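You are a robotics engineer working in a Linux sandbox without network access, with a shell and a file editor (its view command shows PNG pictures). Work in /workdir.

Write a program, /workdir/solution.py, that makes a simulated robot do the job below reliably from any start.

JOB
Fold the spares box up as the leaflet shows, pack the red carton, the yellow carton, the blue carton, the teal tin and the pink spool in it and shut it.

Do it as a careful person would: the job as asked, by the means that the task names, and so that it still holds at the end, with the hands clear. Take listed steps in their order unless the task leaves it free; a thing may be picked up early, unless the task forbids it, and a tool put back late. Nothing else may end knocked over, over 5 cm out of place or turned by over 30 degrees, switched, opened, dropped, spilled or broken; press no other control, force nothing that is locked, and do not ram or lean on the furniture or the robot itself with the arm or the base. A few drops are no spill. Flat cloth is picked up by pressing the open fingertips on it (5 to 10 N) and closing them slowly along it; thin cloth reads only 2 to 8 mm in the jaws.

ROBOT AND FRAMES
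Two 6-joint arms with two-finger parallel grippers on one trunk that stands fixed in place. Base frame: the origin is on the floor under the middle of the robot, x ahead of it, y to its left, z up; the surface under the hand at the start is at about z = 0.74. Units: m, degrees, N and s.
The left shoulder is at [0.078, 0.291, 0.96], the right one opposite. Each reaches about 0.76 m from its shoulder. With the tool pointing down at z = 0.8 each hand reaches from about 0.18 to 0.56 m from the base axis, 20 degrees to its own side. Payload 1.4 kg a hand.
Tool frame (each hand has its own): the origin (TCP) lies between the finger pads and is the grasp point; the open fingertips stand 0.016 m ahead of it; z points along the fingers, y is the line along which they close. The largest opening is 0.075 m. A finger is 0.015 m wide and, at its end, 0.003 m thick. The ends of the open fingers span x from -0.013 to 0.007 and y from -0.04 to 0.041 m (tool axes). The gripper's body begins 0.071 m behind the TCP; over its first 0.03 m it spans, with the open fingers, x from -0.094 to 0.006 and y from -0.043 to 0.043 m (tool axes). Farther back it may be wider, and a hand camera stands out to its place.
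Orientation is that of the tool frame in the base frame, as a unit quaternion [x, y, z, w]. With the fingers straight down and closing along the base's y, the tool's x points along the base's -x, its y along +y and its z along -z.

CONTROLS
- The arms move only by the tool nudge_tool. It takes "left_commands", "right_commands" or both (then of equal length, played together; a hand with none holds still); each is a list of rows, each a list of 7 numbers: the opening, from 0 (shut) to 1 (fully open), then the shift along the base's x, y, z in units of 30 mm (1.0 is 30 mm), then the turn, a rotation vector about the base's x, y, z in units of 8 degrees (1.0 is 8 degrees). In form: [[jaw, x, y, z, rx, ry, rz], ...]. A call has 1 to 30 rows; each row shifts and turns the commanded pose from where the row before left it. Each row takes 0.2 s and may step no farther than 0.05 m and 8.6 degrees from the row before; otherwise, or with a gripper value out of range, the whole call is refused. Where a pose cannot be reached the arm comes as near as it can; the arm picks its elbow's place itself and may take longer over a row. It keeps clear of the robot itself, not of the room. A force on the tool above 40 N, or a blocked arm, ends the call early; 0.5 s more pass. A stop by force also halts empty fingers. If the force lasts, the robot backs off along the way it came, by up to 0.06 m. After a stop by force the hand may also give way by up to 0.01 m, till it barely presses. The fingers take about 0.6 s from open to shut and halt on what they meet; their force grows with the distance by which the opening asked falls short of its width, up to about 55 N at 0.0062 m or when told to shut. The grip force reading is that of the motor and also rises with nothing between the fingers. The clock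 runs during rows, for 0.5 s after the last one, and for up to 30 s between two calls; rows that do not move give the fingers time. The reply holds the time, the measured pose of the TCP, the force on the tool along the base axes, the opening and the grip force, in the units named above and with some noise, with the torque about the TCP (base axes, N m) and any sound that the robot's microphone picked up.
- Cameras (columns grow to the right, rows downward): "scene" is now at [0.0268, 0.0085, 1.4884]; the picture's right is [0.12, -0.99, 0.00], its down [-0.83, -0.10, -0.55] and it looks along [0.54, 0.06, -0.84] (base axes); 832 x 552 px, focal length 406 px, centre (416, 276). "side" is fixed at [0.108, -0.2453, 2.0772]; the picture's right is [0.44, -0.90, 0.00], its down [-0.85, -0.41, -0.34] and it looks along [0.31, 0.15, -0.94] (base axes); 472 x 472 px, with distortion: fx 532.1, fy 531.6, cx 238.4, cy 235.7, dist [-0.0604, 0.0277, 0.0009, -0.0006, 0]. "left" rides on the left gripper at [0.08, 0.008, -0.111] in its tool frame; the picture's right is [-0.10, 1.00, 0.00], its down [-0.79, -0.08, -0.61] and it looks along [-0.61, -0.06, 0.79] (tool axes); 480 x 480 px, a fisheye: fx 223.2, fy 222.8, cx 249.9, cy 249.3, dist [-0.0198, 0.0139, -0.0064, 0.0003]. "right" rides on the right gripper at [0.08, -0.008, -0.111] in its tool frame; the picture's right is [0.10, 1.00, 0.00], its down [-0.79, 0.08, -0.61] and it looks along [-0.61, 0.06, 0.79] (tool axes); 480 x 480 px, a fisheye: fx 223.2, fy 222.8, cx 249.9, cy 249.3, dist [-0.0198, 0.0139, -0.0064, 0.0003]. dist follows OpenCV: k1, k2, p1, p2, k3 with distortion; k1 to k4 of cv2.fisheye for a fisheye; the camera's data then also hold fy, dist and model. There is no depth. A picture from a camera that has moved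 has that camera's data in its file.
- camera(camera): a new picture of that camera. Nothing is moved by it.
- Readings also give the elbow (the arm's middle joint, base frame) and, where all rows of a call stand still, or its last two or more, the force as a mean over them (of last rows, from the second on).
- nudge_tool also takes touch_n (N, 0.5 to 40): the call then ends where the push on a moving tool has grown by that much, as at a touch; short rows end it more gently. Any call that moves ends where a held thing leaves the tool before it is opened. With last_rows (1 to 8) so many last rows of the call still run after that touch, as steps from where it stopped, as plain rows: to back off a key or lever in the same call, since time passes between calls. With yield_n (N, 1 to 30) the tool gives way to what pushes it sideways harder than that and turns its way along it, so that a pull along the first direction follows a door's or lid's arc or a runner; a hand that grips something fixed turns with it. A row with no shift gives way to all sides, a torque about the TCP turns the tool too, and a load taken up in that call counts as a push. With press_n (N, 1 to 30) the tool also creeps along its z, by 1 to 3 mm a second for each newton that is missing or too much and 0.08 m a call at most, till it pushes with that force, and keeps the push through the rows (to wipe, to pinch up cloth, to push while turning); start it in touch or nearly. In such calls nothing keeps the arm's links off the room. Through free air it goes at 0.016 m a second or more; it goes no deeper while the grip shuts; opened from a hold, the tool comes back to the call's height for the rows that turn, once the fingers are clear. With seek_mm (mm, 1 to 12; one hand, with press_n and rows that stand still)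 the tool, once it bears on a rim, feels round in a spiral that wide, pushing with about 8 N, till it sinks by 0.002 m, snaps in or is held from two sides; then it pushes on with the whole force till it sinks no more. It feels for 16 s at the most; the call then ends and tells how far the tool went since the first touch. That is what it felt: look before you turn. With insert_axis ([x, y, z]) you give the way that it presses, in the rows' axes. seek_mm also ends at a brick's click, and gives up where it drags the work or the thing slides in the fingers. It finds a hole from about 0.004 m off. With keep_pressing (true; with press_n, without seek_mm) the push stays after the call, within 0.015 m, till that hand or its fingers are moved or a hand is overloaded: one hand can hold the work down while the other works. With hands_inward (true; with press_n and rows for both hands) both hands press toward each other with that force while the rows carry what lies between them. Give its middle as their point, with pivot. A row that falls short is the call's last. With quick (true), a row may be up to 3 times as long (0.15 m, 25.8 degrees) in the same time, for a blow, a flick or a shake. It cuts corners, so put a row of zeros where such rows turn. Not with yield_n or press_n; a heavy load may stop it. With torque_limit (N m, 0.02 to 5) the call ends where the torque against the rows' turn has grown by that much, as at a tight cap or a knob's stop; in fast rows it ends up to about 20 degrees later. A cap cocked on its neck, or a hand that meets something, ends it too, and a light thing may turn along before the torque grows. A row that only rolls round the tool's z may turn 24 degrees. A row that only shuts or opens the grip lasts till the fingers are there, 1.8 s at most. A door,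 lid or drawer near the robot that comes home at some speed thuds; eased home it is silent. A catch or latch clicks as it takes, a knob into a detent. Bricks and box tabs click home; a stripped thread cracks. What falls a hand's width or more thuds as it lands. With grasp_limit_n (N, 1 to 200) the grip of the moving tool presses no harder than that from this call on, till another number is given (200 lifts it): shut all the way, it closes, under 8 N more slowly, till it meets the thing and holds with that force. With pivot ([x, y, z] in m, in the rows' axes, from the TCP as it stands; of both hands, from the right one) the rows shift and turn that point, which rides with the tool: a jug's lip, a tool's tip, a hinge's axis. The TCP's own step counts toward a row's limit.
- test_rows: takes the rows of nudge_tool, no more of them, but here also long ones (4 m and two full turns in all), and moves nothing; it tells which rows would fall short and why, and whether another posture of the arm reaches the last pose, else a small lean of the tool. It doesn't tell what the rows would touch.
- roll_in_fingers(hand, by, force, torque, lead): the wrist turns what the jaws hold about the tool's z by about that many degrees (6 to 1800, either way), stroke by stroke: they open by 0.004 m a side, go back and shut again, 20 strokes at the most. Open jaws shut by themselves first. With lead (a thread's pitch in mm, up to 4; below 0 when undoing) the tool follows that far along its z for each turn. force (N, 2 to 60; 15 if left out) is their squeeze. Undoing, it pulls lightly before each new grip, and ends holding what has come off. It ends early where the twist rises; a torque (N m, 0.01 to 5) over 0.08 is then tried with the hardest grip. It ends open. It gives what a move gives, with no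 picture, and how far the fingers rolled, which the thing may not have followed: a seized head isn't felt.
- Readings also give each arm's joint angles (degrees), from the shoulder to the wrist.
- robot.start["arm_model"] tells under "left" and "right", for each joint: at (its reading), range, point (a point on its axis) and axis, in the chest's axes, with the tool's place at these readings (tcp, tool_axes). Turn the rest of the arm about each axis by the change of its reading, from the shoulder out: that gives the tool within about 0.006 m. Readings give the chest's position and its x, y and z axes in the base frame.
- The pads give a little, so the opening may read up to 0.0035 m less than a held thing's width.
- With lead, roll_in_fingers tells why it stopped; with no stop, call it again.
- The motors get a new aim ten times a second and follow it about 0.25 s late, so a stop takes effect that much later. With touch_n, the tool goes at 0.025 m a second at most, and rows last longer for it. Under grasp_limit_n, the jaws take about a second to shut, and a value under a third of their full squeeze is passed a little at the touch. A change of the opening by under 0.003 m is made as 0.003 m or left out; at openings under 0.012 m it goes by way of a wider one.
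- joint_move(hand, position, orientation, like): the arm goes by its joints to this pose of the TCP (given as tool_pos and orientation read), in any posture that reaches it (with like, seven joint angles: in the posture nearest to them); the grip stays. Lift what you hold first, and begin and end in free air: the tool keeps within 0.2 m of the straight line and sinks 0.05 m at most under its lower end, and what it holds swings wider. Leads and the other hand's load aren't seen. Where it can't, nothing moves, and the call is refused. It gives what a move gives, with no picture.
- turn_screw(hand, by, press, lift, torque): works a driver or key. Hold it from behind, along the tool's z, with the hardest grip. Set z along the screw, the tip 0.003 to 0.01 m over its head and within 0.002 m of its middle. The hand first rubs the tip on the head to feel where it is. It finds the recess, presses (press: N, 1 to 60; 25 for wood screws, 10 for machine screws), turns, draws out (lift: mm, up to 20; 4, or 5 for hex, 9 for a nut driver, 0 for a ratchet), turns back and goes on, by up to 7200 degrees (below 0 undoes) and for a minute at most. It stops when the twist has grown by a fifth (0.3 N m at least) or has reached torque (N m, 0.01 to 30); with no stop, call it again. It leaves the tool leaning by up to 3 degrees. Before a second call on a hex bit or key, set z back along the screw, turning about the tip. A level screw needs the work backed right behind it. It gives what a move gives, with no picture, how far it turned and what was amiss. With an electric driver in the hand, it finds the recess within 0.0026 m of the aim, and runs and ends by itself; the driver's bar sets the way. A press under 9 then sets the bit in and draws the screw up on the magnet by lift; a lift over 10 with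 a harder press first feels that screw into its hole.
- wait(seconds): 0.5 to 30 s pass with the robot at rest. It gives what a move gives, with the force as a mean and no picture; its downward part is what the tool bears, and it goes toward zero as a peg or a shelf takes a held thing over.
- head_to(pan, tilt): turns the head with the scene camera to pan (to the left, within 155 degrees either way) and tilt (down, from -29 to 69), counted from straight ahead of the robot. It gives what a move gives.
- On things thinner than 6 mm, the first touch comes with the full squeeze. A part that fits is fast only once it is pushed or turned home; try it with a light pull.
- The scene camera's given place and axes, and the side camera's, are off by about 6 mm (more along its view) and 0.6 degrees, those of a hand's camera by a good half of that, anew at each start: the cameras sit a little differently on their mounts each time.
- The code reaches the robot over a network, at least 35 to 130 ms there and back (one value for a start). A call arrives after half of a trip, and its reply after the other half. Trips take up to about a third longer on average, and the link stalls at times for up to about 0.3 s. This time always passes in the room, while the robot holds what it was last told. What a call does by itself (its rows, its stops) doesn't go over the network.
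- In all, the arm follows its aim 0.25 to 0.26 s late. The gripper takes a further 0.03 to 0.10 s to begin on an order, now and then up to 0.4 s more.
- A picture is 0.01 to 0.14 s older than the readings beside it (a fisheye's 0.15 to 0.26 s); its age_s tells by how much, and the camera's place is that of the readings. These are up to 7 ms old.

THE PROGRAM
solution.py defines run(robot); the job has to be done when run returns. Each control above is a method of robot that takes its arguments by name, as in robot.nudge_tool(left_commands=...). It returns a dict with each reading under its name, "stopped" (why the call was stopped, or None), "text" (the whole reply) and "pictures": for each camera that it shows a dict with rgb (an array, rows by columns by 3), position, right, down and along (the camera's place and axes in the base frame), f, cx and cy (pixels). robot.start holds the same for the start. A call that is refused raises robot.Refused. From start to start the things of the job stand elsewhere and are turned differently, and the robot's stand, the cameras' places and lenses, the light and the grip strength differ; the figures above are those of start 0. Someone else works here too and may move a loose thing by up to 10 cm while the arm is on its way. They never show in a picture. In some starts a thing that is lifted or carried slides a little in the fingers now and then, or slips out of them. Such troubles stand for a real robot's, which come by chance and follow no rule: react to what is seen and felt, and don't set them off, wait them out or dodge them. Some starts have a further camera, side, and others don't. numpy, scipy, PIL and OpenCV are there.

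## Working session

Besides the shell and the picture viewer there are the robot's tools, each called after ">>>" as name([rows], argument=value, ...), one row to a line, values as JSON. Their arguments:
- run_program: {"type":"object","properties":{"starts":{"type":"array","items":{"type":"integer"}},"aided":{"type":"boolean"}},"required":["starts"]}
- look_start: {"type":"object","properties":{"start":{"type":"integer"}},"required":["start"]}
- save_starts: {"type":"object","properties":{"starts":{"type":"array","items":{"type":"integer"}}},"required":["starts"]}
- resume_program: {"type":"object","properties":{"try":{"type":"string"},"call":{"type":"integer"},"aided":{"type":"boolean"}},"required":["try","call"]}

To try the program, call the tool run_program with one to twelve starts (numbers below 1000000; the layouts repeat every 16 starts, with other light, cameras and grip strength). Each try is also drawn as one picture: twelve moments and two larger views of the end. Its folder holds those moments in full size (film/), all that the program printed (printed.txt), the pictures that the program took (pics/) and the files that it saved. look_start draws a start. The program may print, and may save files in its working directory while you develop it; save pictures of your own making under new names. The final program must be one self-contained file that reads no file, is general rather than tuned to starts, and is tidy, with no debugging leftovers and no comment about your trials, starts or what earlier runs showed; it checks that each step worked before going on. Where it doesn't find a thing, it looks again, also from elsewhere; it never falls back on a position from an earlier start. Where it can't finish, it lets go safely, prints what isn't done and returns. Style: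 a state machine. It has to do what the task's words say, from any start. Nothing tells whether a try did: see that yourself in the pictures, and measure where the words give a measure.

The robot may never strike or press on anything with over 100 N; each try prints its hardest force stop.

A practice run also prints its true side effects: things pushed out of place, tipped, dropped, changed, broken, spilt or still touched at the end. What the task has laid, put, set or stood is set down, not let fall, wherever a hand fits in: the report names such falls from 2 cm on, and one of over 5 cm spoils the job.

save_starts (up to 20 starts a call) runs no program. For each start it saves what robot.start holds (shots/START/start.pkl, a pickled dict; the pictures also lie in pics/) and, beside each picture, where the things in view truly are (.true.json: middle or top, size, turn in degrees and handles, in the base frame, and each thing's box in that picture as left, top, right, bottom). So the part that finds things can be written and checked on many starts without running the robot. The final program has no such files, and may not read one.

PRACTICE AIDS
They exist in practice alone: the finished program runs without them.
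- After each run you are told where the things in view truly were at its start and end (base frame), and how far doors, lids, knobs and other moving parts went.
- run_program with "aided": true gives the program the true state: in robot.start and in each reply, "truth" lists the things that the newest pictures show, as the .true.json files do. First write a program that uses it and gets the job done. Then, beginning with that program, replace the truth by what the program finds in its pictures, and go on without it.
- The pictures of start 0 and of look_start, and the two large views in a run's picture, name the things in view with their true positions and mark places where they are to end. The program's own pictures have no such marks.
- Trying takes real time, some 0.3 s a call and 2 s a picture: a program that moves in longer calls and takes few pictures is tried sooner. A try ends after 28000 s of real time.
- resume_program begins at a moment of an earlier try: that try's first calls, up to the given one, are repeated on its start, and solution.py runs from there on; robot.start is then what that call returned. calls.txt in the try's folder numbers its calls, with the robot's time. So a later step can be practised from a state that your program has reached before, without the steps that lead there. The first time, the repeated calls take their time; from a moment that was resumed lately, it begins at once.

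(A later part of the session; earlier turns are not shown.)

View /tmp/m0.png

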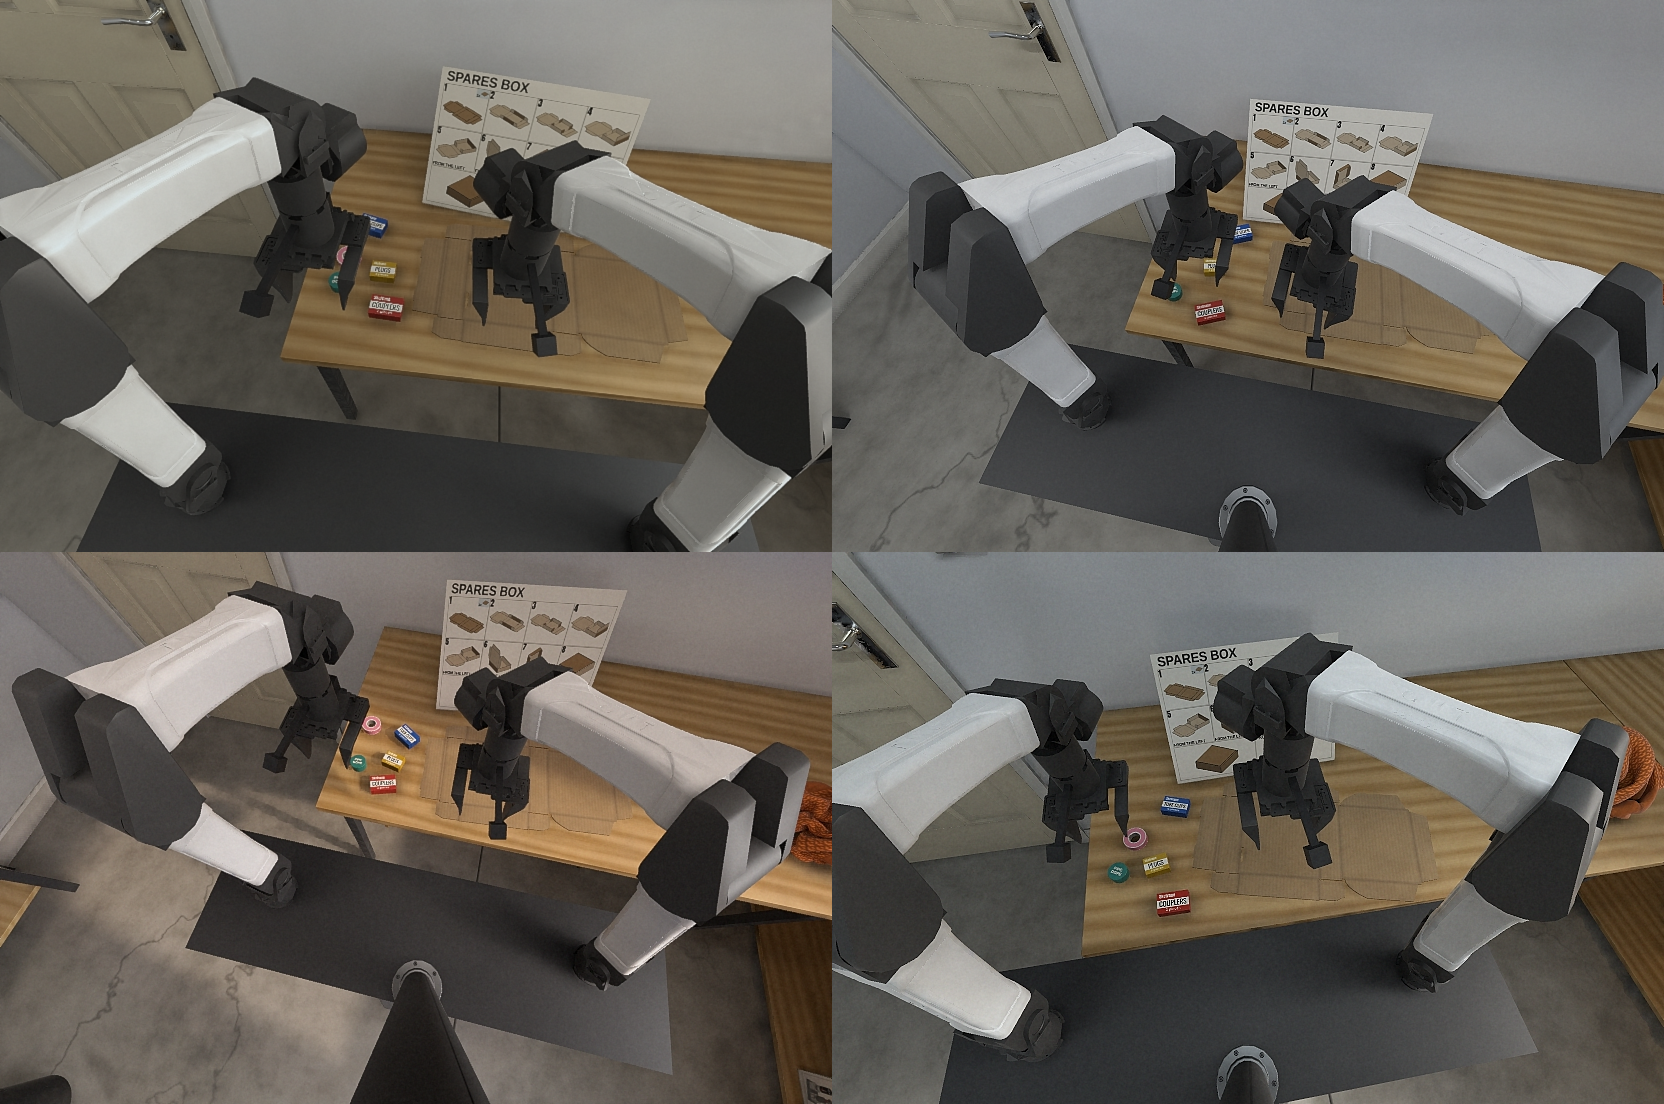

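```bash
cd /workdir; python3 - <<'E'
import importlib.metadata as m
print(sorted((d.name,d.version) for d in m.distributions()))
import json,glob
for s in (0,7,11):
    th={}
    for f in glob.glob(f'shots/{s}/pics/*.true.json'):
        for t in json.load(open(f))['things']: th[t['name']]=t
    for n,t in th.items():
        if 'box' in n: t.pop('box',0);print(t)
E
```

```text
[('PyOpenGL', '3.1.10'), ('absl-py', '2.2.2'), ('etils', '1.12.0'), ('fsspec', '2024.12.0'), ('glfw', '2.10.0'), ('importlib_resources', '6.4.4'), ('mujoco', '3.10.0'), ('numpy', '2.3.5'), ('opencv-python-headless', '4.12.0.88'), ('pillow', '12.3.0'), ('scipy', '1.16.1'), ('typing_extensions', '4.15.0'), ('zipp', '3.21.0')]
{'name': 'spares box', 'centre': [0.514, -0.141, 0.741], 'size': [0.203, 0.183, 0.003], 'yaw': 178.0, 'tilt': 0, 'foot_top_z': [0.74, 0.743]}
{'name': 'spares box inside', 'top': [0.514, -0.143, 0.743], 'size': [0.176, 0.146], 'yaw': 178.0}
{'name': 'spares box right side', 'centre': [0.388, -0.136, 0.741], 'moves': 'turns', 'axis': [0.04, 1.0, 0.0], 'pivot': [0.413, -0.137, 0.741], 'now': 0.0, 'shut_open': [90.0, 0.0]}
{'name': 'spares box right front ear', 'centre': [0.393, -0.019, 0.741], 'handles': [[0.398, 0.004, 0.741]], 'moves': 'turns', 'axis': [1.0, -0.04, 0.0], 'pivot': [0.391, -0.048, 0.741], 'now': -0.0, 'shut_open': [90.0, 0.0]}
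{'name': 'spares box right back ear', 'centre': [0.384, -0.252, 0.741], 'handles': [[0.388, -0.273, 0.741]], 'moves': 'turns', 'axis': [-1.0, 0.04, 0.0], 'pivot': [0.384, -0.225, 0.741], 'now': 0.0, 'shut_open': [90.0, 0.0]}
{'name': 'spares box front wall', 'centre': [0.519, -0.025, 0.741], 'moves': 'turns', 'axis': [1.0, -0.04, 0.0], 'pivot': [0.518, -0.049, 0.741], 'now': -0.0, 'shut_open': [90.0, 0.0]}
{'name': 'spares box wall top', 'centre': [0.52, 0.003, 0.741], 'moves': 'turns', 'axis': [1.0, -0.04, 0.0], 'pivot': [0.519, -0.001, 0.741], 'now': -0.0, 'shut_open': [90.0, 0.0]}
{'name': 'spares box inner wall', 'centre': [0.521, 0.03, 0.741], 'handles': [[0.521, 0.047, 0.741]], 'moves': 'turns', 'axis': [1.0, -0.04, 0.0], 'pivot': [0.52, 0.006, 0.741], 'now': 0.0, 'shut_open': [90.0, 0.0]}
{'name': 'spares box back wall', 'centre': [0.51, -0.257, 0.741], 'moves': 'turns', 'axis': [-1.0, 0.04, 0.0], 'pivot': [0.511, -0.233, 0.741], 'now': -0.0, 'shut_open': [90.0, 0.0]}
{'name': 'spares box right lid wing', 'centre': [0.39, -0.367, 0.741], 'handles': [[0.376, -0.378, 0.741]], 'moves': 'turns', 'axis': [0.04, 1.0, 0.0], 'pivot': [0.409, -0.365, 0.741], 'now': 0.0, 'shut_open': [90.0, 0.0]}
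{'name': 'spares box lid', 'centre': [0.506, -0.368, 0.741], 'moves': 'turns', 'axis': [-1.0, 0.04, 0.0], 'pivot': [0.509, -0.282, 0.741], 'now': 0.0, 'shut_open': [90.0, 0.0]}
{'name': 'spares box', 'centre': [0.334, -0.203, 0.741], 'size': [0.203, 0.183, 0.003], 'yaw': 167.0, 'tilt': 0, 'foot_top_z': [0.74, 0.743]}
{'name': 'spares box inside', 'top': [0.333, -0.204, 0.743], 'size': [0.176, 0.146], 'yaw': 167.0}
{'name': 'spares box front wall', 'centre': [0.359, -0.089, 0.741], 'moves': 'turns', 'axis': [0.98, -0.22, 0.0], 'pivot': [0.354, -0.113, 0.741], 'now': -0.0, 'shut_open': [90.0, 0.0]}
{'name': 'spares box left side', 'centre': [0.457, -0.23, 0.741], 'moves': 'turns', 'axis': [-0.22, -0.98, 0.0], 'pivot': [0.433, -0.225, 0.741], 'now': 0.0, 'shut_open': [90.0, 0.0]}
{'name': 'spares box wall top', 'centre': [0.366, -0.062, 0.741], 'moves': 'turns', 'axis': [0.98, -0.22, 0.0], 'pivot': [0.365, -0.065, 0.741], 'now': -0.0, 'shut_open': [90.0, 0.0]}
{'name': 'spares box right side', 'centre': [0.211, -0.175, 0.741], 'moves': 'turns', 'axis': [0.22, 0.98, 0.0], 'pivot': [0.235, -0.18, 0.741], 'now': 0.0, 'shut_open': [90.0, 0.0]}
{'name': 'spares box back wall', 'centre': [0.308, -0.316, 0.741], 'moves': 'turns', 'axis': [-0.98, 0.22, 0.0], 'pivot': [0.313, -0.292, 0.741], 'now': -0.0, 'shut_open': [90.0, 0.0]}
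{'name': 'spares box inner wall', 'centre': [0.372, -0.035, 0.741], 'handles': [[0.375, -0.02, 0.741]], 'moves': 'turns', 'axis': [0.98, -0.22, 0.0], 'pivot': [0.366, -0.059, 0.741], 'now': -0.0, 'shut_open': [90.0, 0.0]}
{'name': 'spares box left front ear', 'centre': [0.483, -0.116, 0.741], 'handles': [[0.478, -0.092, 0.741]], 'moves': 'turns', 'axis': [0.98, -0.22, 0.0], 'pivot': [0.477, -0.145, 0.741], 'now': -0.0, 'shut_open': [90.0, 0.0]}
{'name': 'spares box right front ear', 'centre': [0.237, -0.06, 0.741], 'handles': [[0.246, -0.039, 0.741]], 'moves': 'turns', 'axis': [0.98, -0.22, 0.0], 'pivot': [0.23, -0.089, 0.741], 'now': -0.0, 'shut_open': [90.0, 0.0]}
{'name': 'spares box left back ear', 'centre': [0.431, -0.343, 0.741], 'handles': [[0.417, -0.362, 0.741]], 'moves': 'turns', 'axis': [-0.98, 0.22, 0.0], 'pivot': [0.438, -0.317, 0.741], 'now': 0.0, 'shut_open': [90.0, 0.0]}
{'name': 'spares box', 'centre': [0.439, -0.161, 0.741], 'size': [0.203, 0.183, 0.003], 'yaw': -179.0, 'tilt': 0, 'foot_top_z': [0.74, 0.743]}
{'name': 'spares box inside', 'top': [0.439, -0.163, 0.743], 'size': [0.176, 0.146], 'yaw': -179.0}
{'name': 'spares box right side', 'centre': [0.313, -0.163, 0.741], 'moves': 'turns', 'axis': [-0.02, 1.0, 0.0], 'pivot': [0.338, -0.163, 0.741], 'now': 0.0, 'shut_open': [90.0, 0.0]}
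{'name': 'spares box right back ear', 'centre': [0.316, -0.279, 0.741], 'handles': [[0.32, -0.3, 0.741]], 'moves': 'turns', 'axis': [-1.0, -0.02, 0.0], 'pivot': [0.314, -0.251, 0.741], 'now': 0.0, 'shut_open': [90.0, 0.0]}
{'name': 'spares box right front ear', 'centre': [0.311, -0.046, 0.741], 'handles': [[0.315, -0.023, 0.741]], 'moves': 'turns', 'axis': [1.0, 0.02, 0.0], 'pivot': [0.311, -0.075, 0.741], 'now': -0.0, 'shut_open': [90.0, 0.0]}
{'name': 'spares box back wall', 'centre': [0.442, -0.277, 0.741], 'moves': 'turns', 'axis': [-1.0, -0.02, 0.0], 'pivot': [0.441, -0.252, 0.741], 'now': -0.0, 'shut_open': [90.0, 0.0]}
{'name': 'spares box front wall', 'centre': [0.437, -0.045, 0.741], 'moves': 'turns', 'axis': [1.0, 0.02, 0.0], 'pivot': [0.438, -0.069, 0.741], 'now': -0.0, 'shut_open': [90.0, 0.0]}
{'name': 'spares box wall top', 'centre': [0.437, -0.017, 0.741], 'moves': 'turns', 'axis': [1.0, 0.02, 0.0], 'pivot': [0.437, -0.02, 0.741], 'now': -0.0, 'shut_open': [90.0, 0.0]}
{'name': 'spares box inner wall', 'centre': [0.436, 0.011, 0.741], 'handles': [[0.436, 0.027, 0.741]], 'moves': 'turns', 'axis': [1.0, 0.02, 0.0], 'pivot': [0.437, -0.014, 0.741], 'now': 0.0, 'shut_open': [90.0, 0.0]}
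{'name': 'spares box left side', 'centre': [0.566, -0.159, 0.741], 'moves': 'turns', 'axis': [0.02, -1.0, 0.0], 'pivot': [0.541, -0.159, 0.741], 'now': 0.0, 'shut_open': [90.0, 0.0]}
{'name': 'spares box left back ear', 'centre': [0.568, -0.274, 0.741], 'handles': [[0.558, -0.295, 0.741]], 'moves': 'turns', 'axis': [-1.0, -0.02, 0.0], 'pivot': [0.568, -0.247, 0.741], 'now': 0.0, 'shut_open': [90.0, 0.0]}
```

```bash
mkdir -p /workdir/dev; cd /workdir; cat > dev/lib0.py <<'E'
import numpy as np, pickle
from scipy.spatial.transform import Rotation as Rot
DOWN=Rot.from_quat([0,1,0,0])
class R2:
    def __init__(s,robot):
        s.r=robot; s.last=robot.start
        s.p={h:np.array(s.last[h+'_tool_pos']) for h in('left','right')}
        s.q={h:Rot.from_quat(s.last[h+'_orientation']) for h in('left','right')}
        s.j={h:s.last[h+'_grip_width']/0.075 for h in('left','right')}
    def go(s,step=0.04,rstep=8,hold=0,kw={},**t):
        n=1;d={}
        for h,(p,q,j) in t.items():
            p=s.p[h] if p is None else np.array(p,float); q=s.q[h] if q is None else q; j=s.j[h] if j is None else j
            dp=p-s.p[h]; dr=(q*s.q[h].inv()).as_rotvec(degrees=True)
            n=max(n,int(np.ceil(np.linalg.norm(dp)/step)),int(np.ceil(np.linalg.norm(dr)/rstep)))
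            d[h]=(dp,dr,min(1,max(0,j))); s.p[h]=p;s.q[h]=q;s.j[h]=j
        rows={h+'_commands':[[j,*(dp/n/0.03),*(dr/n/8)]]*n+[[j,0,0,0,0,0,0]]*hold for h,(dp,dr,j) in d.items()}
        for i in range(0,n+hold,30):
            s.last=s.r.nudge_tool(**{k:[[float(x) for x in r] for r in v[i:i+30]] for k,v in rows.items()},**kw)
            if s.last['stopped']: print('STOP',s.last['stopped']);break
        return s.last
def ori(yaw=0,pitch=0,roll=0):
    return Rot.from_euler('ZYZ',[yaw,-pitch,roll],degrees=True)*DOWN
E
cat dev/lib0.py > solution.py; cat >> solution.py <<'E'
def run(robot):
    R=R2(robot)
    print(dir(robot))
    print(robot.start.get('truth'))
    r=R.go(left=([0.25,0.42,1.0],ori(),1),right=([0.2,-0.5,1.05],ori(),1))
    print(r['text'],list(r),list(r['pictures']))
    out=[]
    r=robot.head_to(pan=-20,tilt=55); print(r['text'],list(r['pictures']))
    r=robot.camera(camera='scene'); print(r['text']); out.append(r)
    r=robot.camera(camera='side'); out.append(r)
    for p,o in (([0.45,-0.23,0.95],ori(-13,60)),([0.53,-0.17,0.97],ori(-13,65)),([0.50,-0.33,0.97],ori(-13,65)),([0.47,-0.33,0.87],ori(-13,55)),([0.50,-0.15,0.87],ori(-13,55))):
        r=R.go(right=(p,o,1),hold=2); print(r['text']); out.append(r)
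        r=robot.camera(camera='right'); out.append(r)
    pickle.dump(out,open('out.pkl','wb'))
E
```

```text
(no output)
```

>>> look_start(start=7)

```text
time_s: 0.0
left_tool_pos: [0.3076, 0.1277, 1.0079]
left_orientation: [0.001, 1.0, -0.002, -0.002]
left_ft_force: [-0.3, 0.6, 0.4]
left_ft_torque: [0.0, 0.0, -0.02]
left_grip_width: 0.075
left_grip_force: 0.0
left_joint angles: [30.5, 15.1, 0.0, 81.1, 83.9, 89.8, 30.4]
left_elbow: [0.136, 0.2551, 1.2149]
right_tool_pos: [0.3516, -0.1794, 0.953]
right_orientation: [0.0, 1.0, 0.001, -0.001]
right_ft_force: [0.0, 0.2, -0.2]
right_ft_torque: [0.01, -0.03, -0.01]
right_grip_width: 0.075
right_grip_force: 0.0
right_joint angles: [19.7, 18.8, 0.0, 88.7, 72.5, 89.8, 19.7]
right_elbow: [0.1591, -0.2651, 1.2099]
chest position: [0.0, -0.0001, 0.96]
chest axes: [[1.0, 0.0, 0.0], [0.0, 1.0, 0.0], [0.0, 0.0, 1.0]]
head pan, tilt: [-7.9, 66.1]
pictures: runs/002_start7/pics/000_scene.png, runs/002_start7/pics/000_right.png, runs/002_start7/pics/000_left.png, runs/002_start7/pics/000_side.png
```

View /workdir/shots/7/pics/000_scene.png

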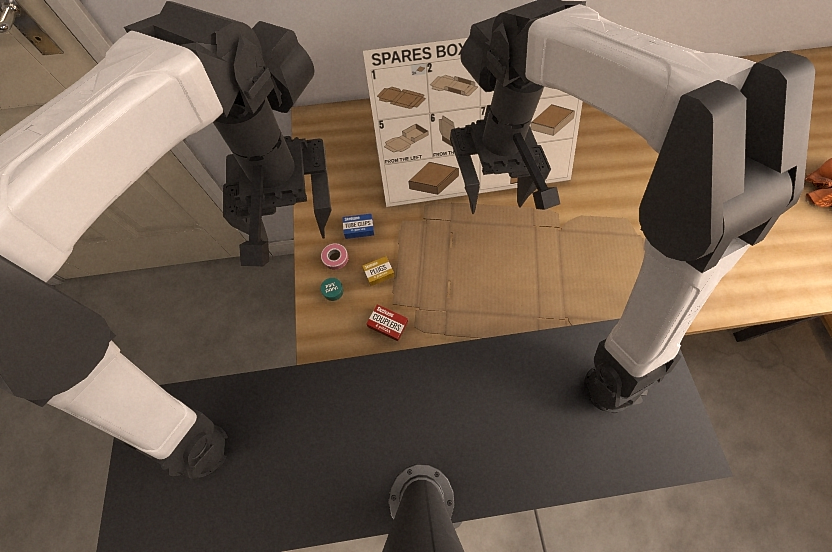

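```bash
cd /workdir; cat > dev/cam.py <<'E'
import numpy as np, cv2, pickle, json
from PIL import Image
def K(c): return np.array([[c['f'],0,c['cx']],[0,c.get('fy',c['f']),c['cy']],[0,0,1.]])
def RR(c): return np.array([c['right'],c['down'],c['along']],float)
def rays(c,px):
    px=np.array(px,float).reshape(-1,1,2)
    if c.get('model')=='fisheye': u=cv2.fisheye.undistortPoints(px,K(c),np.array(c['dist'],float))
    else: u=cv2.undistortPoints(px,K(c),np.array(c.get('dist',[0]*5),float))
    u=u.reshape(-1,2); d=np.c_[u,np.ones(len(u))]@RR(c)
    return d/np.linalg.norm(d,axis=1,keepdims=True)
def onz(c,px,z):
    d=rays(c,px); p=np.array(c['position']); return p+d*((z-p[2])/d[:,2:3])
def proj(c,P):
    P=np.asarray(P,float); q=(P-np.array(c['position']))@RR(c).T
    x,y,z=q[...,0],q[...,1],q[...,2]
    if c.get('model')=='fisheye':
        r=np.hypot(x,y)+1e-12; t=np.arctan2(r,z); k=c['dist']; t2=t*t
        s=t*(1+t2*(k[0]+t2*(k[1]+t2*(k[2]+t2*k[3]))))/r; u,v=x*s,y*s
    else:
        u,v=x/z,y/z
        if 'dist' in c:
            k1,k2,p1,p2,k3=c['dist']; r2=u*u+v*v; g=1+r2*(k1+r2*(k2+r2*k3))
            u,v=u*g+2*p1*u*v+p2*(r2+2*u*u), v*g+p1*(r2+2*v*v)+2*p2*u*v
    return np.stack([c['f']*u+c['cx'],c.get('fy',c['f'])*v+c['cy']],-1)
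def tri(obs):
    A=np.zeros((3,3));b=np.zeros(3)
    for c,px in obs:
        d=rays(c,px)[0];M=np.eye(3)-np.outer(d,d);A+=M;b+=M@np.array(c['position'])
    return np.linalg.solve(A,b)
def load(png):
    c=json.load(open(png[:-4]+'.json')); c['rgb']=np.array(Image.open(png).convert('RGB')); return c
def warp(c,o,ex,ey,w,h):
    u,v=np.meshgrid(np.arange(w),np.arange(h))
    P=np.array(o)+u[...,None]*np.array(ex)+v[...,None]*np.array(ey)
    m=proj(c,P).astype(np.float32)
    return cv2.remap(c['rgb'],m[...,0],m[...,1],cv2.INTER_CUBIC)
E
cd dev; python3 - <<'E'
from cam import *
d=pickle.load(open('../shots/0/start.pkl','rb'))['pictures']
s,o=d['scene'],d['side']
print(tri([(s,(443,67)),(o,(267,73))]),tri([(s,(650,99)),(o,(445,162))]))
print(onz(s,(423,204),.74),onz(o,(243,169),.74),onz(o,(402,249),.74))
print('deck',tri([(s,(171,402)),(o,(0,0))]))
E
```

```text
[0.8669184  0.04740768 1.01003898] [ 0.86978332 -0.41489701  0.9593789 ]
[[0.72618899 0.07281356 0.74      ]] [[0.73194343 0.0428875  0.74      ]] [[ 0.70328171 -0.44152228  0.74      ]]
deck [-0.18820852 -0.66819783  2.53997393]
```

```bash
cd /workdir; cat dev/lib0.py > solution.py; cat >> solution.py <<'E'
def run(robot):
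    R=R2(robot)
    print(dir(robot))
    r=R.go(left=([0.25,0.42,1.0],ori(),1),right=([0.2,-0.55,1.05],ori(-50),1))
    print(r['text'],list(r),list(r['pictures']))
    out=[]
    r=robot.head_to(pan=-20,tilt=55); print(r['text'],list(r['pictures']))
    r=robot.camera(camera='scene'); print(r['text']); out.append(r)
    for t in r['truth']['things'] if isinstance(r['truth'],dict) else r['truth']: print(t)
    r=robot.camera(camera='side'); out.append(r)
    a=np.radians(-13); ex=np.array([np.cos(a),np.sin(a),0]); ey=np.array([-np.sin(a),np.cos(a),0]); ez=np.array([0,0,1.])
    foot=np.array([0.334,-0.203,0.74])+0.205*ex-0.045*ey
    up=ex*0.5+ez*0.866; nrm=-ex*0.866+ez*0.5
    R.go(right=([0.4,-0.4,1.02],ori(-13,30),1))
    for h,cols in ((0.27,(-.17,-.06,.06,.17)),(0.17,(.17,.06,-.06,-.17)),(0.08,(-.1,.1))):
        for c in cols:
            r=R.go(right=(foot+h*up+c*ey+0.06*nrm,ori(-13,50),1),hold=2); print(r['time_s'],r['right_tool_pos'],R.p['right'],r['right_ft_force'],list(r['pictures']))
            r=robot.camera(camera='right'); out.append(r)
    pickle.dump(out,open('out.pkl','wb'))
E
```

```text
(no output)
```

>>> run_program(starts=[7], aided=true)

```text
start 7: the program ran to its end; ended at 23 s after 25 calls; force stops 1, the hardest at 40 N; side effects: none; picture: runs/003_start7/film.png
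truly, at the start (base frame, m): spares box middle [0.334, -0.203, 0.741], turned 167.0 degrees; red carton middle [0.244, 0.022, 0.751], turned -124.0 degrees; spares box inside top [0.333, -0.204, 0.743], turned 167.0 degrees; yellow carton middle [0.354, 0.028, 0.751], turned -74.0 degrees; blue carton middle [0.465, 0.059, 0.751], turned -90.0 degrees; teal tin middle [0.328, 0.123, 0.751], turned -79.0 degrees; pink spool middle [0.402, 0.114, 0.748], turned -91.0 degrees; spares box front wall middle [0.359, -0.089, 0.741], turned to -0.0 degrees (shut 90.0, open 0.0); spares box left side middle [0.457, -0.23, 0.741], turned to 0.0 degrees (shut 90.0, open 0.0); spares box wall top middle [0.366, -0.062, 0.741], turned to -0.0 degrees (shut 90.0, open 0.0); spares box right side middle [0.211, -0.175, 0.741], turned to 0.0 degrees (shut 90.0, open 0.0); spares box back wall middle [0.308, -0.316, 0.741], turned to -0.0 degrees (shut 90.0, open 0.0); spares box inner wall middle [0.372, -0.035, 0.741], turned to -0.0 degrees (shut 90.0, open 0.0); spares box left front ear middle [0.483, -0.116, 0.741], turned to -0.0 degrees (shut 90.0, open 0.0); spares box right front ear middle [0.237, -0.06, 0.741], turned to -0.0 degrees (shut 90.0, open 0.0); spares box left back ear middle [0.431, -0.343, 0.741], turned to 0.0 degrees (shut 90.0, open 0.0)
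truly, at the end (base frame, m): spares box middle [0.334, -0.203, 0.741], turned 167.0 degrees; red carton middle [0.244, 0.022, 0.751], turned -124.0 degrees; spares box inside top [0.333, -0.204, 0.743], turned 167.0 degrees; yellow carton middle [0.354, 0.028, 0.751], turned -74.0 degrees; blue carton middle [0.465, 0.059, 0.751], turned -90.0 degrees; teal tin middle [0.328, 0.123, 0.751], turned -79.0 degrees; pink spool middle [0.402, 0.114, 0.748], turned -91.0 degrees; box leaflet middle [0.646, -0.174, 0.873], turned -90.0 degrees; spares box left front ear middle [0.483, -0.116, 0.741], turned to -0.0 degrees (shut 90.0, open 0.0); spares box left side middle [0.457, -0.23, 0.741], turned to 0.0 degrees (shut 90.0, open 0.0); spares box left back ear middle [0.431, -0.343, 0.741], turned to 0.0 degrees (shut 90.0, open 0.0); spares box front wall middle [0.359, -0.089, 0.741], turned to -0.0 degrees (shut 90.0, open 0.0); spares box wall top middle [0.366, -0.062, 0.741], turned to -0.0 degrees (shut 90.0, open 0.0); spares box inner wall middle [0.372, -0.035, 0.741], turned to -0.0 degrees (shut 90.0, open 0.0); spares box back wall middle [0.308, -0.316, 0.741], turned to -0.0 degrees (shut 90.0, open 0.0); spares box left lid wing middle [0.396, -0.453, 0.741], turned to 0.0 degrees (shut 90.0, open 0.0)
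truly, parts that move: spares box front wall turns from 90 (shut) to 0 (open) degrees: -0 at the start, -0 to -0 on the way, -0 at the end; spares box left side turns from 90 (shut) to 0 (open) degrees: 0 at the start, 0 to 0 on the way, 0 at the end; spares box wall top turns from 90 (shut) to 0 (open) degrees: -0 at the start, -0 to -0 on the way, -0 at the end; spares box right side turns from 90 (shut) to 0 (open) degrees: 0 at the start, 0 to 0 on the way, 0 at the end; spares box back wall turns from 90 (shut) to 0 (open) degrees: -0 at the start, -0 to -0 on the way, -0 at the end; spares box inner wall turns from 90 (shut) to 0 (open) degrees: -0 at the start, -0 to -0 on the way, -0 at the end; spares box left front ear turns from 90 (shut) to 0 (open) degrees: -0 at the start, -0 to -0 on the way, -0 at the end; spares box right front ear turns from 90 (shut) to 0 (open) degrees: -0 at the start, -0 to -0 on the way, -0 at the end
{'name': 'spares box lid', 'centre': [0.283, -0.424, 0.741], 'moves': 'turns', 'axis': [-0.98, 0.22, 0.0], 'pivot': [0.303, -0.34, 0.741], 'now': 0.0, 'shut_open': [90.0, 0.0]}
{'name': 'spares box right lid wing', 'centre': [0.169, -0.402, 0.741], 'handles': [[0.153, -0.41, 0.741]], 'moves': 'turns', 'axis': [0.22, 0.98, 0.0], 'pivot': [0.189, -0.403, 0.741], 'now': 0.0, 'shut_open': [90.0, 0.0]}
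{'name': 'spares box left lid wing', 'centre': [0.396, -0.453, 0.741], 'handles': [[0.407, -0.467, 0.741]], 'moves': 'turns', 'axis': [-0.22, -0.98, 0.0], 'pivot': [0.378, -0.446, 0.741], 'now': 0.0, 'shut_open': [90.0, 0.0]}
{'name': 'spares box back wall', 'centre': [0.308, -0.316, 0.741], 'moves': 'turns', 'axis': [-0.98, 0.22, 0.0], 'pivot': [0.313, -0.292, 0.741], 'now': -0.0, 'shut_open': [90.0, 0.0]}
{'name': 'spares box right back ear', 'centre': [0.185, -0.288, 0.741], 'handles': [[0.185, -0.309, 0.741]], 'moves': 'turns', 'axis': [-0.98, 0.22, 0.0], 'pivot': [0.191, -0.261, 0.741], 'now': 0.0, 'shut_open': [90.0, 0.0]}
{'name': 'spares box left back ear', 'centre': [0.431, -0.343, 0.741], 'handles': [[0.417, -0.362, 0.741]], 'moves': 'turns', 'axis': [-0.98, 0.22, 0.0], 'pivot': [0.438, -0.317, 0.741], 'now': 0.0, 'shut_open': [90.0, 0.0]}
{'name': 'spares box right side', 'centre': [0.211, -0.175, 0.741], 'moves': 'turns', 'axis': [0.22, 0.98, 0.0], 'pivot': [0.235, -0.18, 0.741], 'now': 0.0, 'shut_open': [90.0, 0.0]}
8.1 [0.5879, -0.42, 0.9876] [ 0.56629308 -0.47728447  1.00382   ] [-0.6, 0.9, -0.2] []
9.8 [0.6143, -0.3124, 0.9883] [ 0.59103769 -0.37010376  1.00382   ] [-6.2, 0.0, -2.2] []
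11.5 [0.6411, -0.2046, 0.9962] [ 0.61803182 -0.25317935  1.00382   ] [-0.9, -0.8, 0.7] []
12.8 [0.6584, -0.1295, 0.993] [ 0.64277644 -0.14599864  1.00382   ] [-1.1, -0.7, 0.2] []
STOP stopped in row 4 (right hand): the force on the tool passed its limit at 40 N (the readings are from after the stop); the commanded pose is now the measured one
14.3 [0.6276, -0.1151, 0.937] [ 0.59405793 -0.13475109  0.91722   ] [4.2, 1.1, 1.4] []
16.0 [0.6018, -0.2223, 0.9321] [ 0.56931332 -0.2419318   0.91722   ] [4.3, 1.2, 0.5] []
17.6 [0.5749, -0.3389, 0.9314] [ 0.54231919 -0.35885621  0.91722   ] [1.4, -0.7, -0.1] []
19.3 [0.5485, -0.4457, 0.9313] [ 0.51757457 -0.46603691  0.91722   ] [-0.2, 0.7, -0.6] []
21.0 [0.5227, -0.3674, 0.8597] [ 0.48947449 -0.38770821  0.83928   ] [0.7, 0.0, -0.1] []
23.3 [0.5657, -0.1713, 0.858] [ 0.53446471 -0.1928342   0.83928   ] [-0.9, -1.2, 0.6] []
```

```bash
cd /workdir/runs/003_start7; ls . pics film; cat calls.txt | cut -c1-200| head -8; head -50 printed.txt | cut -c1-600
```

```text
.:
calls.txt
film
film.png
out.pkl
pics
printed.txt
solution.py

film:
00_0s.png
01_0s.png
02_4s.png
03_4s.png
04_10s.png
05_10s.png
06_16s.png
07_16s.png
08_21s.png
09_21s.png
10_23s.png
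11_23s.png

pics:
000_left.json
000_left.png
000_right.json
000_right.png
000_scene.json
000_scene.png
000_side.json
000_side.png
003_scene.json
003_scene.png
004_side.json
004_side.png
007_right.json
007_right.png
010_right.json
010_right.png
012_right.json
012_right.png
014_right.json
014_right.png
016_right.json
016_right.png
019_right.json
019_right.png
021_right.json
021_right.png
023_right.json
023_right.png
026_right.json
026_right.png
028_right.json
028_right.png
1 2.7 s nudge_tool
2 3.9 s head_to
3 4.0 s camera
4 4.1 s camera
5 6.1 s nudge_tool
6 8.1 s nudge_tool
7 8.2 s camera
8 9.8 s nudge_tool
['Refused', '__class__', '__copy__', '__deepcopy__', '__delattr__', '__dict__', '__dir__', '__doc__', '__eq__', '__firstlineno__', '__format__', '__ge__', '__getattr__', '__getattribute__', '__getstate__', '__gt__', '__hash__', '__init__', '__init_subclass__', '__le__', '__lt__', '__module__', '__ne__', '__new__', '__reduce__', '__reduce_ex__', '__repr__', '__setattr__', '__sizeof__', '__static_attributes__', '__str__', '__subclasshook__', '__weakref__', '_answer', '_n', 'start']
time_s: 2.7
left_tool_pos: [0.2543, 0.3943, 1.0005]
left_orientation: [0.001, 1.0, 0.003, -0.003]
left_ft_force: [1.2, 0.9, 1.8]
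left_ft_torque: [0.0, 0.01, -0.03]
left_grip_width: 0.075
left_grip_force: 0.1
left_joint angles: [-21.2, -3.1, 0.0, 103.0, 80.3, 90.4, -21.3]
left_elbow: [0.065, 0.3021, 1.2239]
right_tool_pos: [0.2228, -0.4934, 1.033]
right_orientation: [0.361, 0.933, -0.002, 0.004]
right_ft_force: [-2.5, 2.1, -3.1]
right_ft_torque: [-0.01, -0.01, 0.04]
right_grip_width: 0.075
right_grip_force: 0.2
right_joint angles: [-48.7, 5.9, 0.0, 86.1, 87.4, 90.1, -6.4]
right_elbow: [0.0909, -0.335, 1.2229]
right hand out of reach, approached as far as the arm can: row 10 (row 10: joint 4 at its end (1 is at the shoulder); short by 0.026 m and 3.0 degrees)
left joints allow a turn about the tool's z of: [100.0, -150.0]
right joints allow a turn about the tool's z of: [130.0, -110.0]
chest position: [0.0, -0.0001, 0.96]
chest axes: [[1.0, 0.0, 0.0], [0.0, 1.0, 0.0], [0.0, 0.0, 1.0]]
head pan, tilt: [-7.9, 66.1] ['stopped', 'text', 'time_s', 'left_tool_pos', 'left_orientation', 'left_ft_force', 'left_ft_torque', 'left_grip_width', 'left_grip_force', 'left_joint angles', 'left_elbow', 'right_tool_pos', 'right_orientation', 'right_ft_force', 'right_ft_torque', 'right_grip_width', 'right_grip_force', 'right_joint angles', 'right_elbow', 'right hand out of reach, approached as far as the arm can', "left joints allow a turn about the tool's z of", "right joints allow a turn about the tool's z of", 'chest position', 'chest axes', 'head pan, tilt', 'truth', 'pictures'] []
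time_s: 3.9
left_tool_pos: [0.2549, 0.3945, 1.0003]
left_orientation: [0.0, 1.0, 0.004, -0.002]
left_ft_force: [-0.4, 0.3, -0.5]
left_ft_torque: [0.02, 0.04, -0.03]
left_grip_width: 0.075
left_grip_force: 0.1
left_joint angles: [-21.3, -3.2, 0.0, 103.1, 80.1, 90.4, -21.3]
left_elbow: [0.065, 0.3021, 1.2239]
right_tool_pos: [0.2225, -0.4935, 1.0328]
right_orientation: [0.362, 0.932, -0.001, 0.001]
right_ft_force: [-1.3, -0.5, -1.0]
right_ft_torque: [-0.02, -0.03, -0.03]
right_grip_width: 0.075
right_grip_force: 0.0
right_joint angles: [-48.8, 6.1, 0.0, 86.0, 87.7, 90.1, -6.4]
right_elbow: [0.092, -0.336, 1.222]
chest position: [0.0, -0.0001, 0.96]
chest axes: [[1.0, 0.0, 0.0], [0.0, 1.0, 0.0], [0.0, 0.0, 1.0]]
head pan, tilt: [-20.0, 55.0] []
taken
{'name': 'spares box', 'centre': [0.334, -0.203, 0.741], 'size': [0.203, 0.183, 0.003], 'yaw': 167.0, 'tilt': 0, 'foot_top_z': [0.74, 0.743]}
{'name': 'red carton', 'centre': [0.244, 0.022, 0.751], 'size': [0.066, 0.044, 0.022], 'yaw': -124.0, 'tilt': 0, 'foot_top_z': [0.74, 0.762]}
{'name': 'spares box inside', 'top': [0.333, -0.204, 0.743], 'size': [0.176, 0.146], 'yaw': 167.0}
{'name': 'yellow carton', 'centre': [0.354, 0.028, 0.751], 'size': [0.052, 0.04, 0.022], 'yaw': -74.0, 'tilt': 0, 'foot_top_z': [0.74, 0.762]}
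{'name': 'blue carton', 'centre': [0.465, 0.059, 0.751], 'size': [0.062, 0.042, 0.022], 'yaw': -90.0, 'tilt': 0, 'foot_top_z': [0.74, 0.762]}
```

View /workdir/runs/003_start7/film.png

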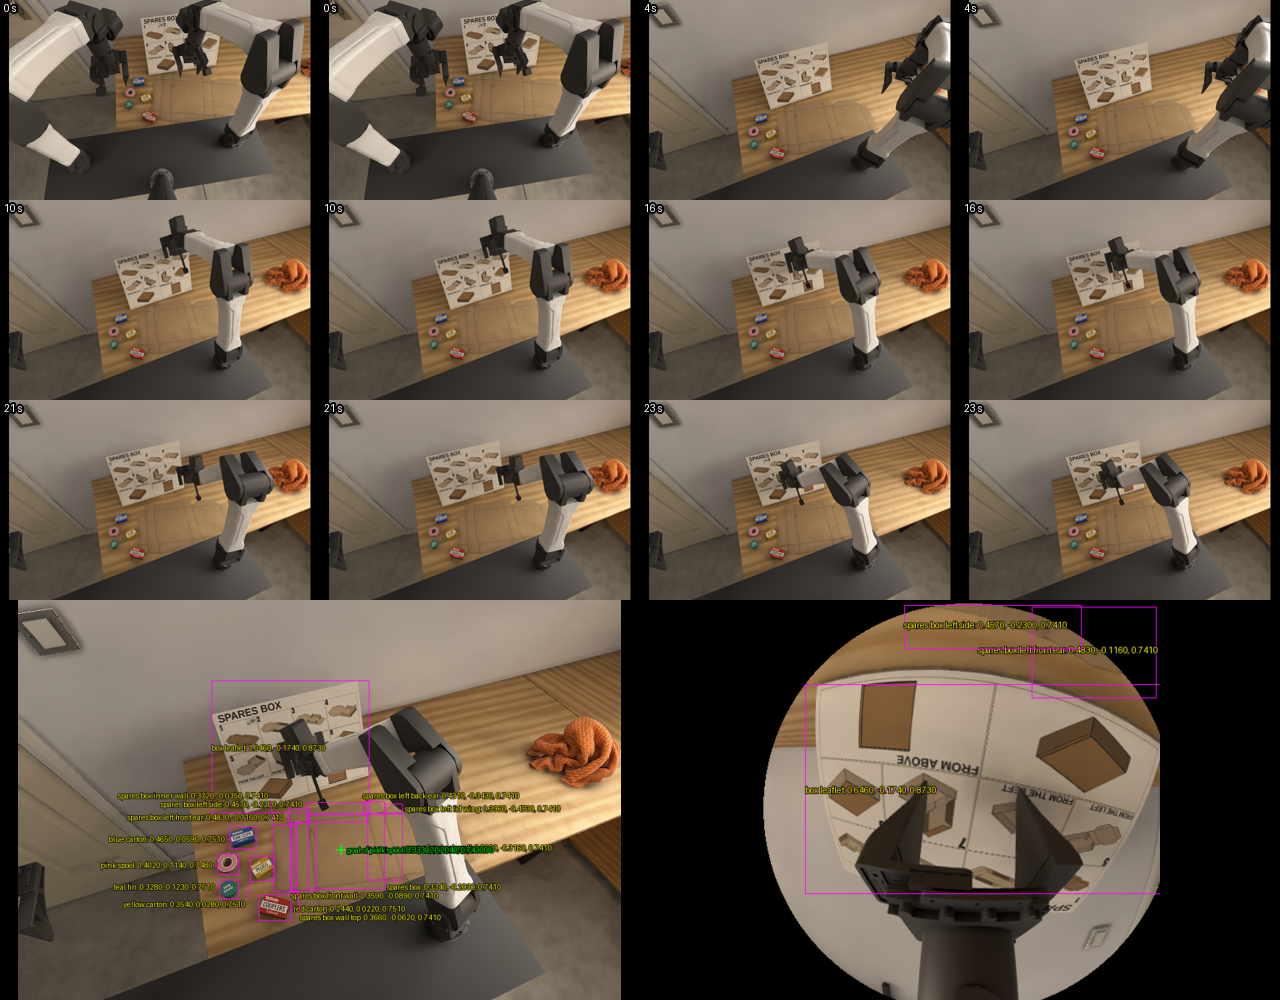

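```bash
cd /workdir/dev; python3 - <<'E'
from cam import *
import glob
out=pickle.load(open('../runs/003_start7/out.pkl','rb'))
seen={}
for r in out:
    T=r['truth']['things'] if isinstance(r['truth'],dict) else r['truth']
    for t in T: seen[t['name']]=t
print(type(r['truth']),list(seen))
for n in seen:
    if 'leaf' in n or 'lid' in n or 'flap' in n or 'tab' in n: print(seen[n])
up=np.array([.5,0,.866]); 
ims=[]
for f in sorted(glob.glob('../runs/003_start7/pics/0[0-9][0-9]_right.png'))[1:]:
    c=load(f); s=0.0006
    ims.append(warp(c,np.array([0.646,-0.174,0.873])+[0,.25,0]+up*.17,np.array([0,-s,0]),-up*s,830,570))
Image.fromarray(np.vstack([np.hstack(ims[0:2]),np.hstack(ims[2:4])])).save('/tmp/a.png')
Image.fromarray(np.vstack([np.hstack(ims[4:6]),np.hstack([ims[6],ims[9]])])).save('/tmp/b.png')
E
```

```text
<class 'list'> ['spares box', 'red carton', 'spares box inside', 'yellow carton', 'blue carton', 'teal tin', 'pink spool', 'spares box lid flap', 'spares box lid', 'spares box right lid wing', 'spares box left lid wing', 'spares box back wall', 'spares box right back ear', 'spares box left back ear', 'spares box right side', 'box leaflet', 'spares box left side', 'spares box left front ear', 'spares box front wall', 'spares box wall top', 'spares box inner wall', 'spares box right front ear']
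{'name': 'spares box lid flap', 'centre': [0.26, -0.528, 0.741], 'handles': [[0.257, -0.541, 0.741]], 'moves': 'turns', 'axis': [-0.98, 0.22, 0.0], 'pivot': [0.264, -0.508, 0.741], 'now': 0.0, 'shut_open': [90.0, 0.0]}
{'name': 'spares box lid', 'centre': [0.283, -0.424, 0.741], 'moves': 'turns', 'axis': [-0.98, 0.22, 0.0], 'pivot': [0.303, -0.34, 0.741], 'now': 0.0, 'shut_open': [90.0, 0.0]}
{'name': 'spares box right lid wing', 'centre': [0.169, -0.402, 0.741], 'handles': [[0.153, -0.41, 0.741]], 'moves': 'turns', 'axis': [0.22, 0.98, 0.0], 'pivot': [0.189, -0.403, 0.741], 'now': 0.0, 'shut_open': [90.0, 0.0]}
{'name': 'spares box left lid wing', 'centre': [0.396, -0.453, 0.741], 'handles': [[0.407, -0.467, 0.741]], 'moves': 'turns', 'axis': [-0.22, -0.98, 0.0], 'pivot': [0.378, -0.446, 0.741], 'now': 0.0, 'shut_open': [90.0, 0.0]}
{'name': 'box leaflet', 'centre': [0.646, -0.174, 0.873], 'size': [0.42, 0.193, 0.265], 'yaw': -90.0, 'tilt': 0, 'foot_top_z': [0.74, 1.005]}
```

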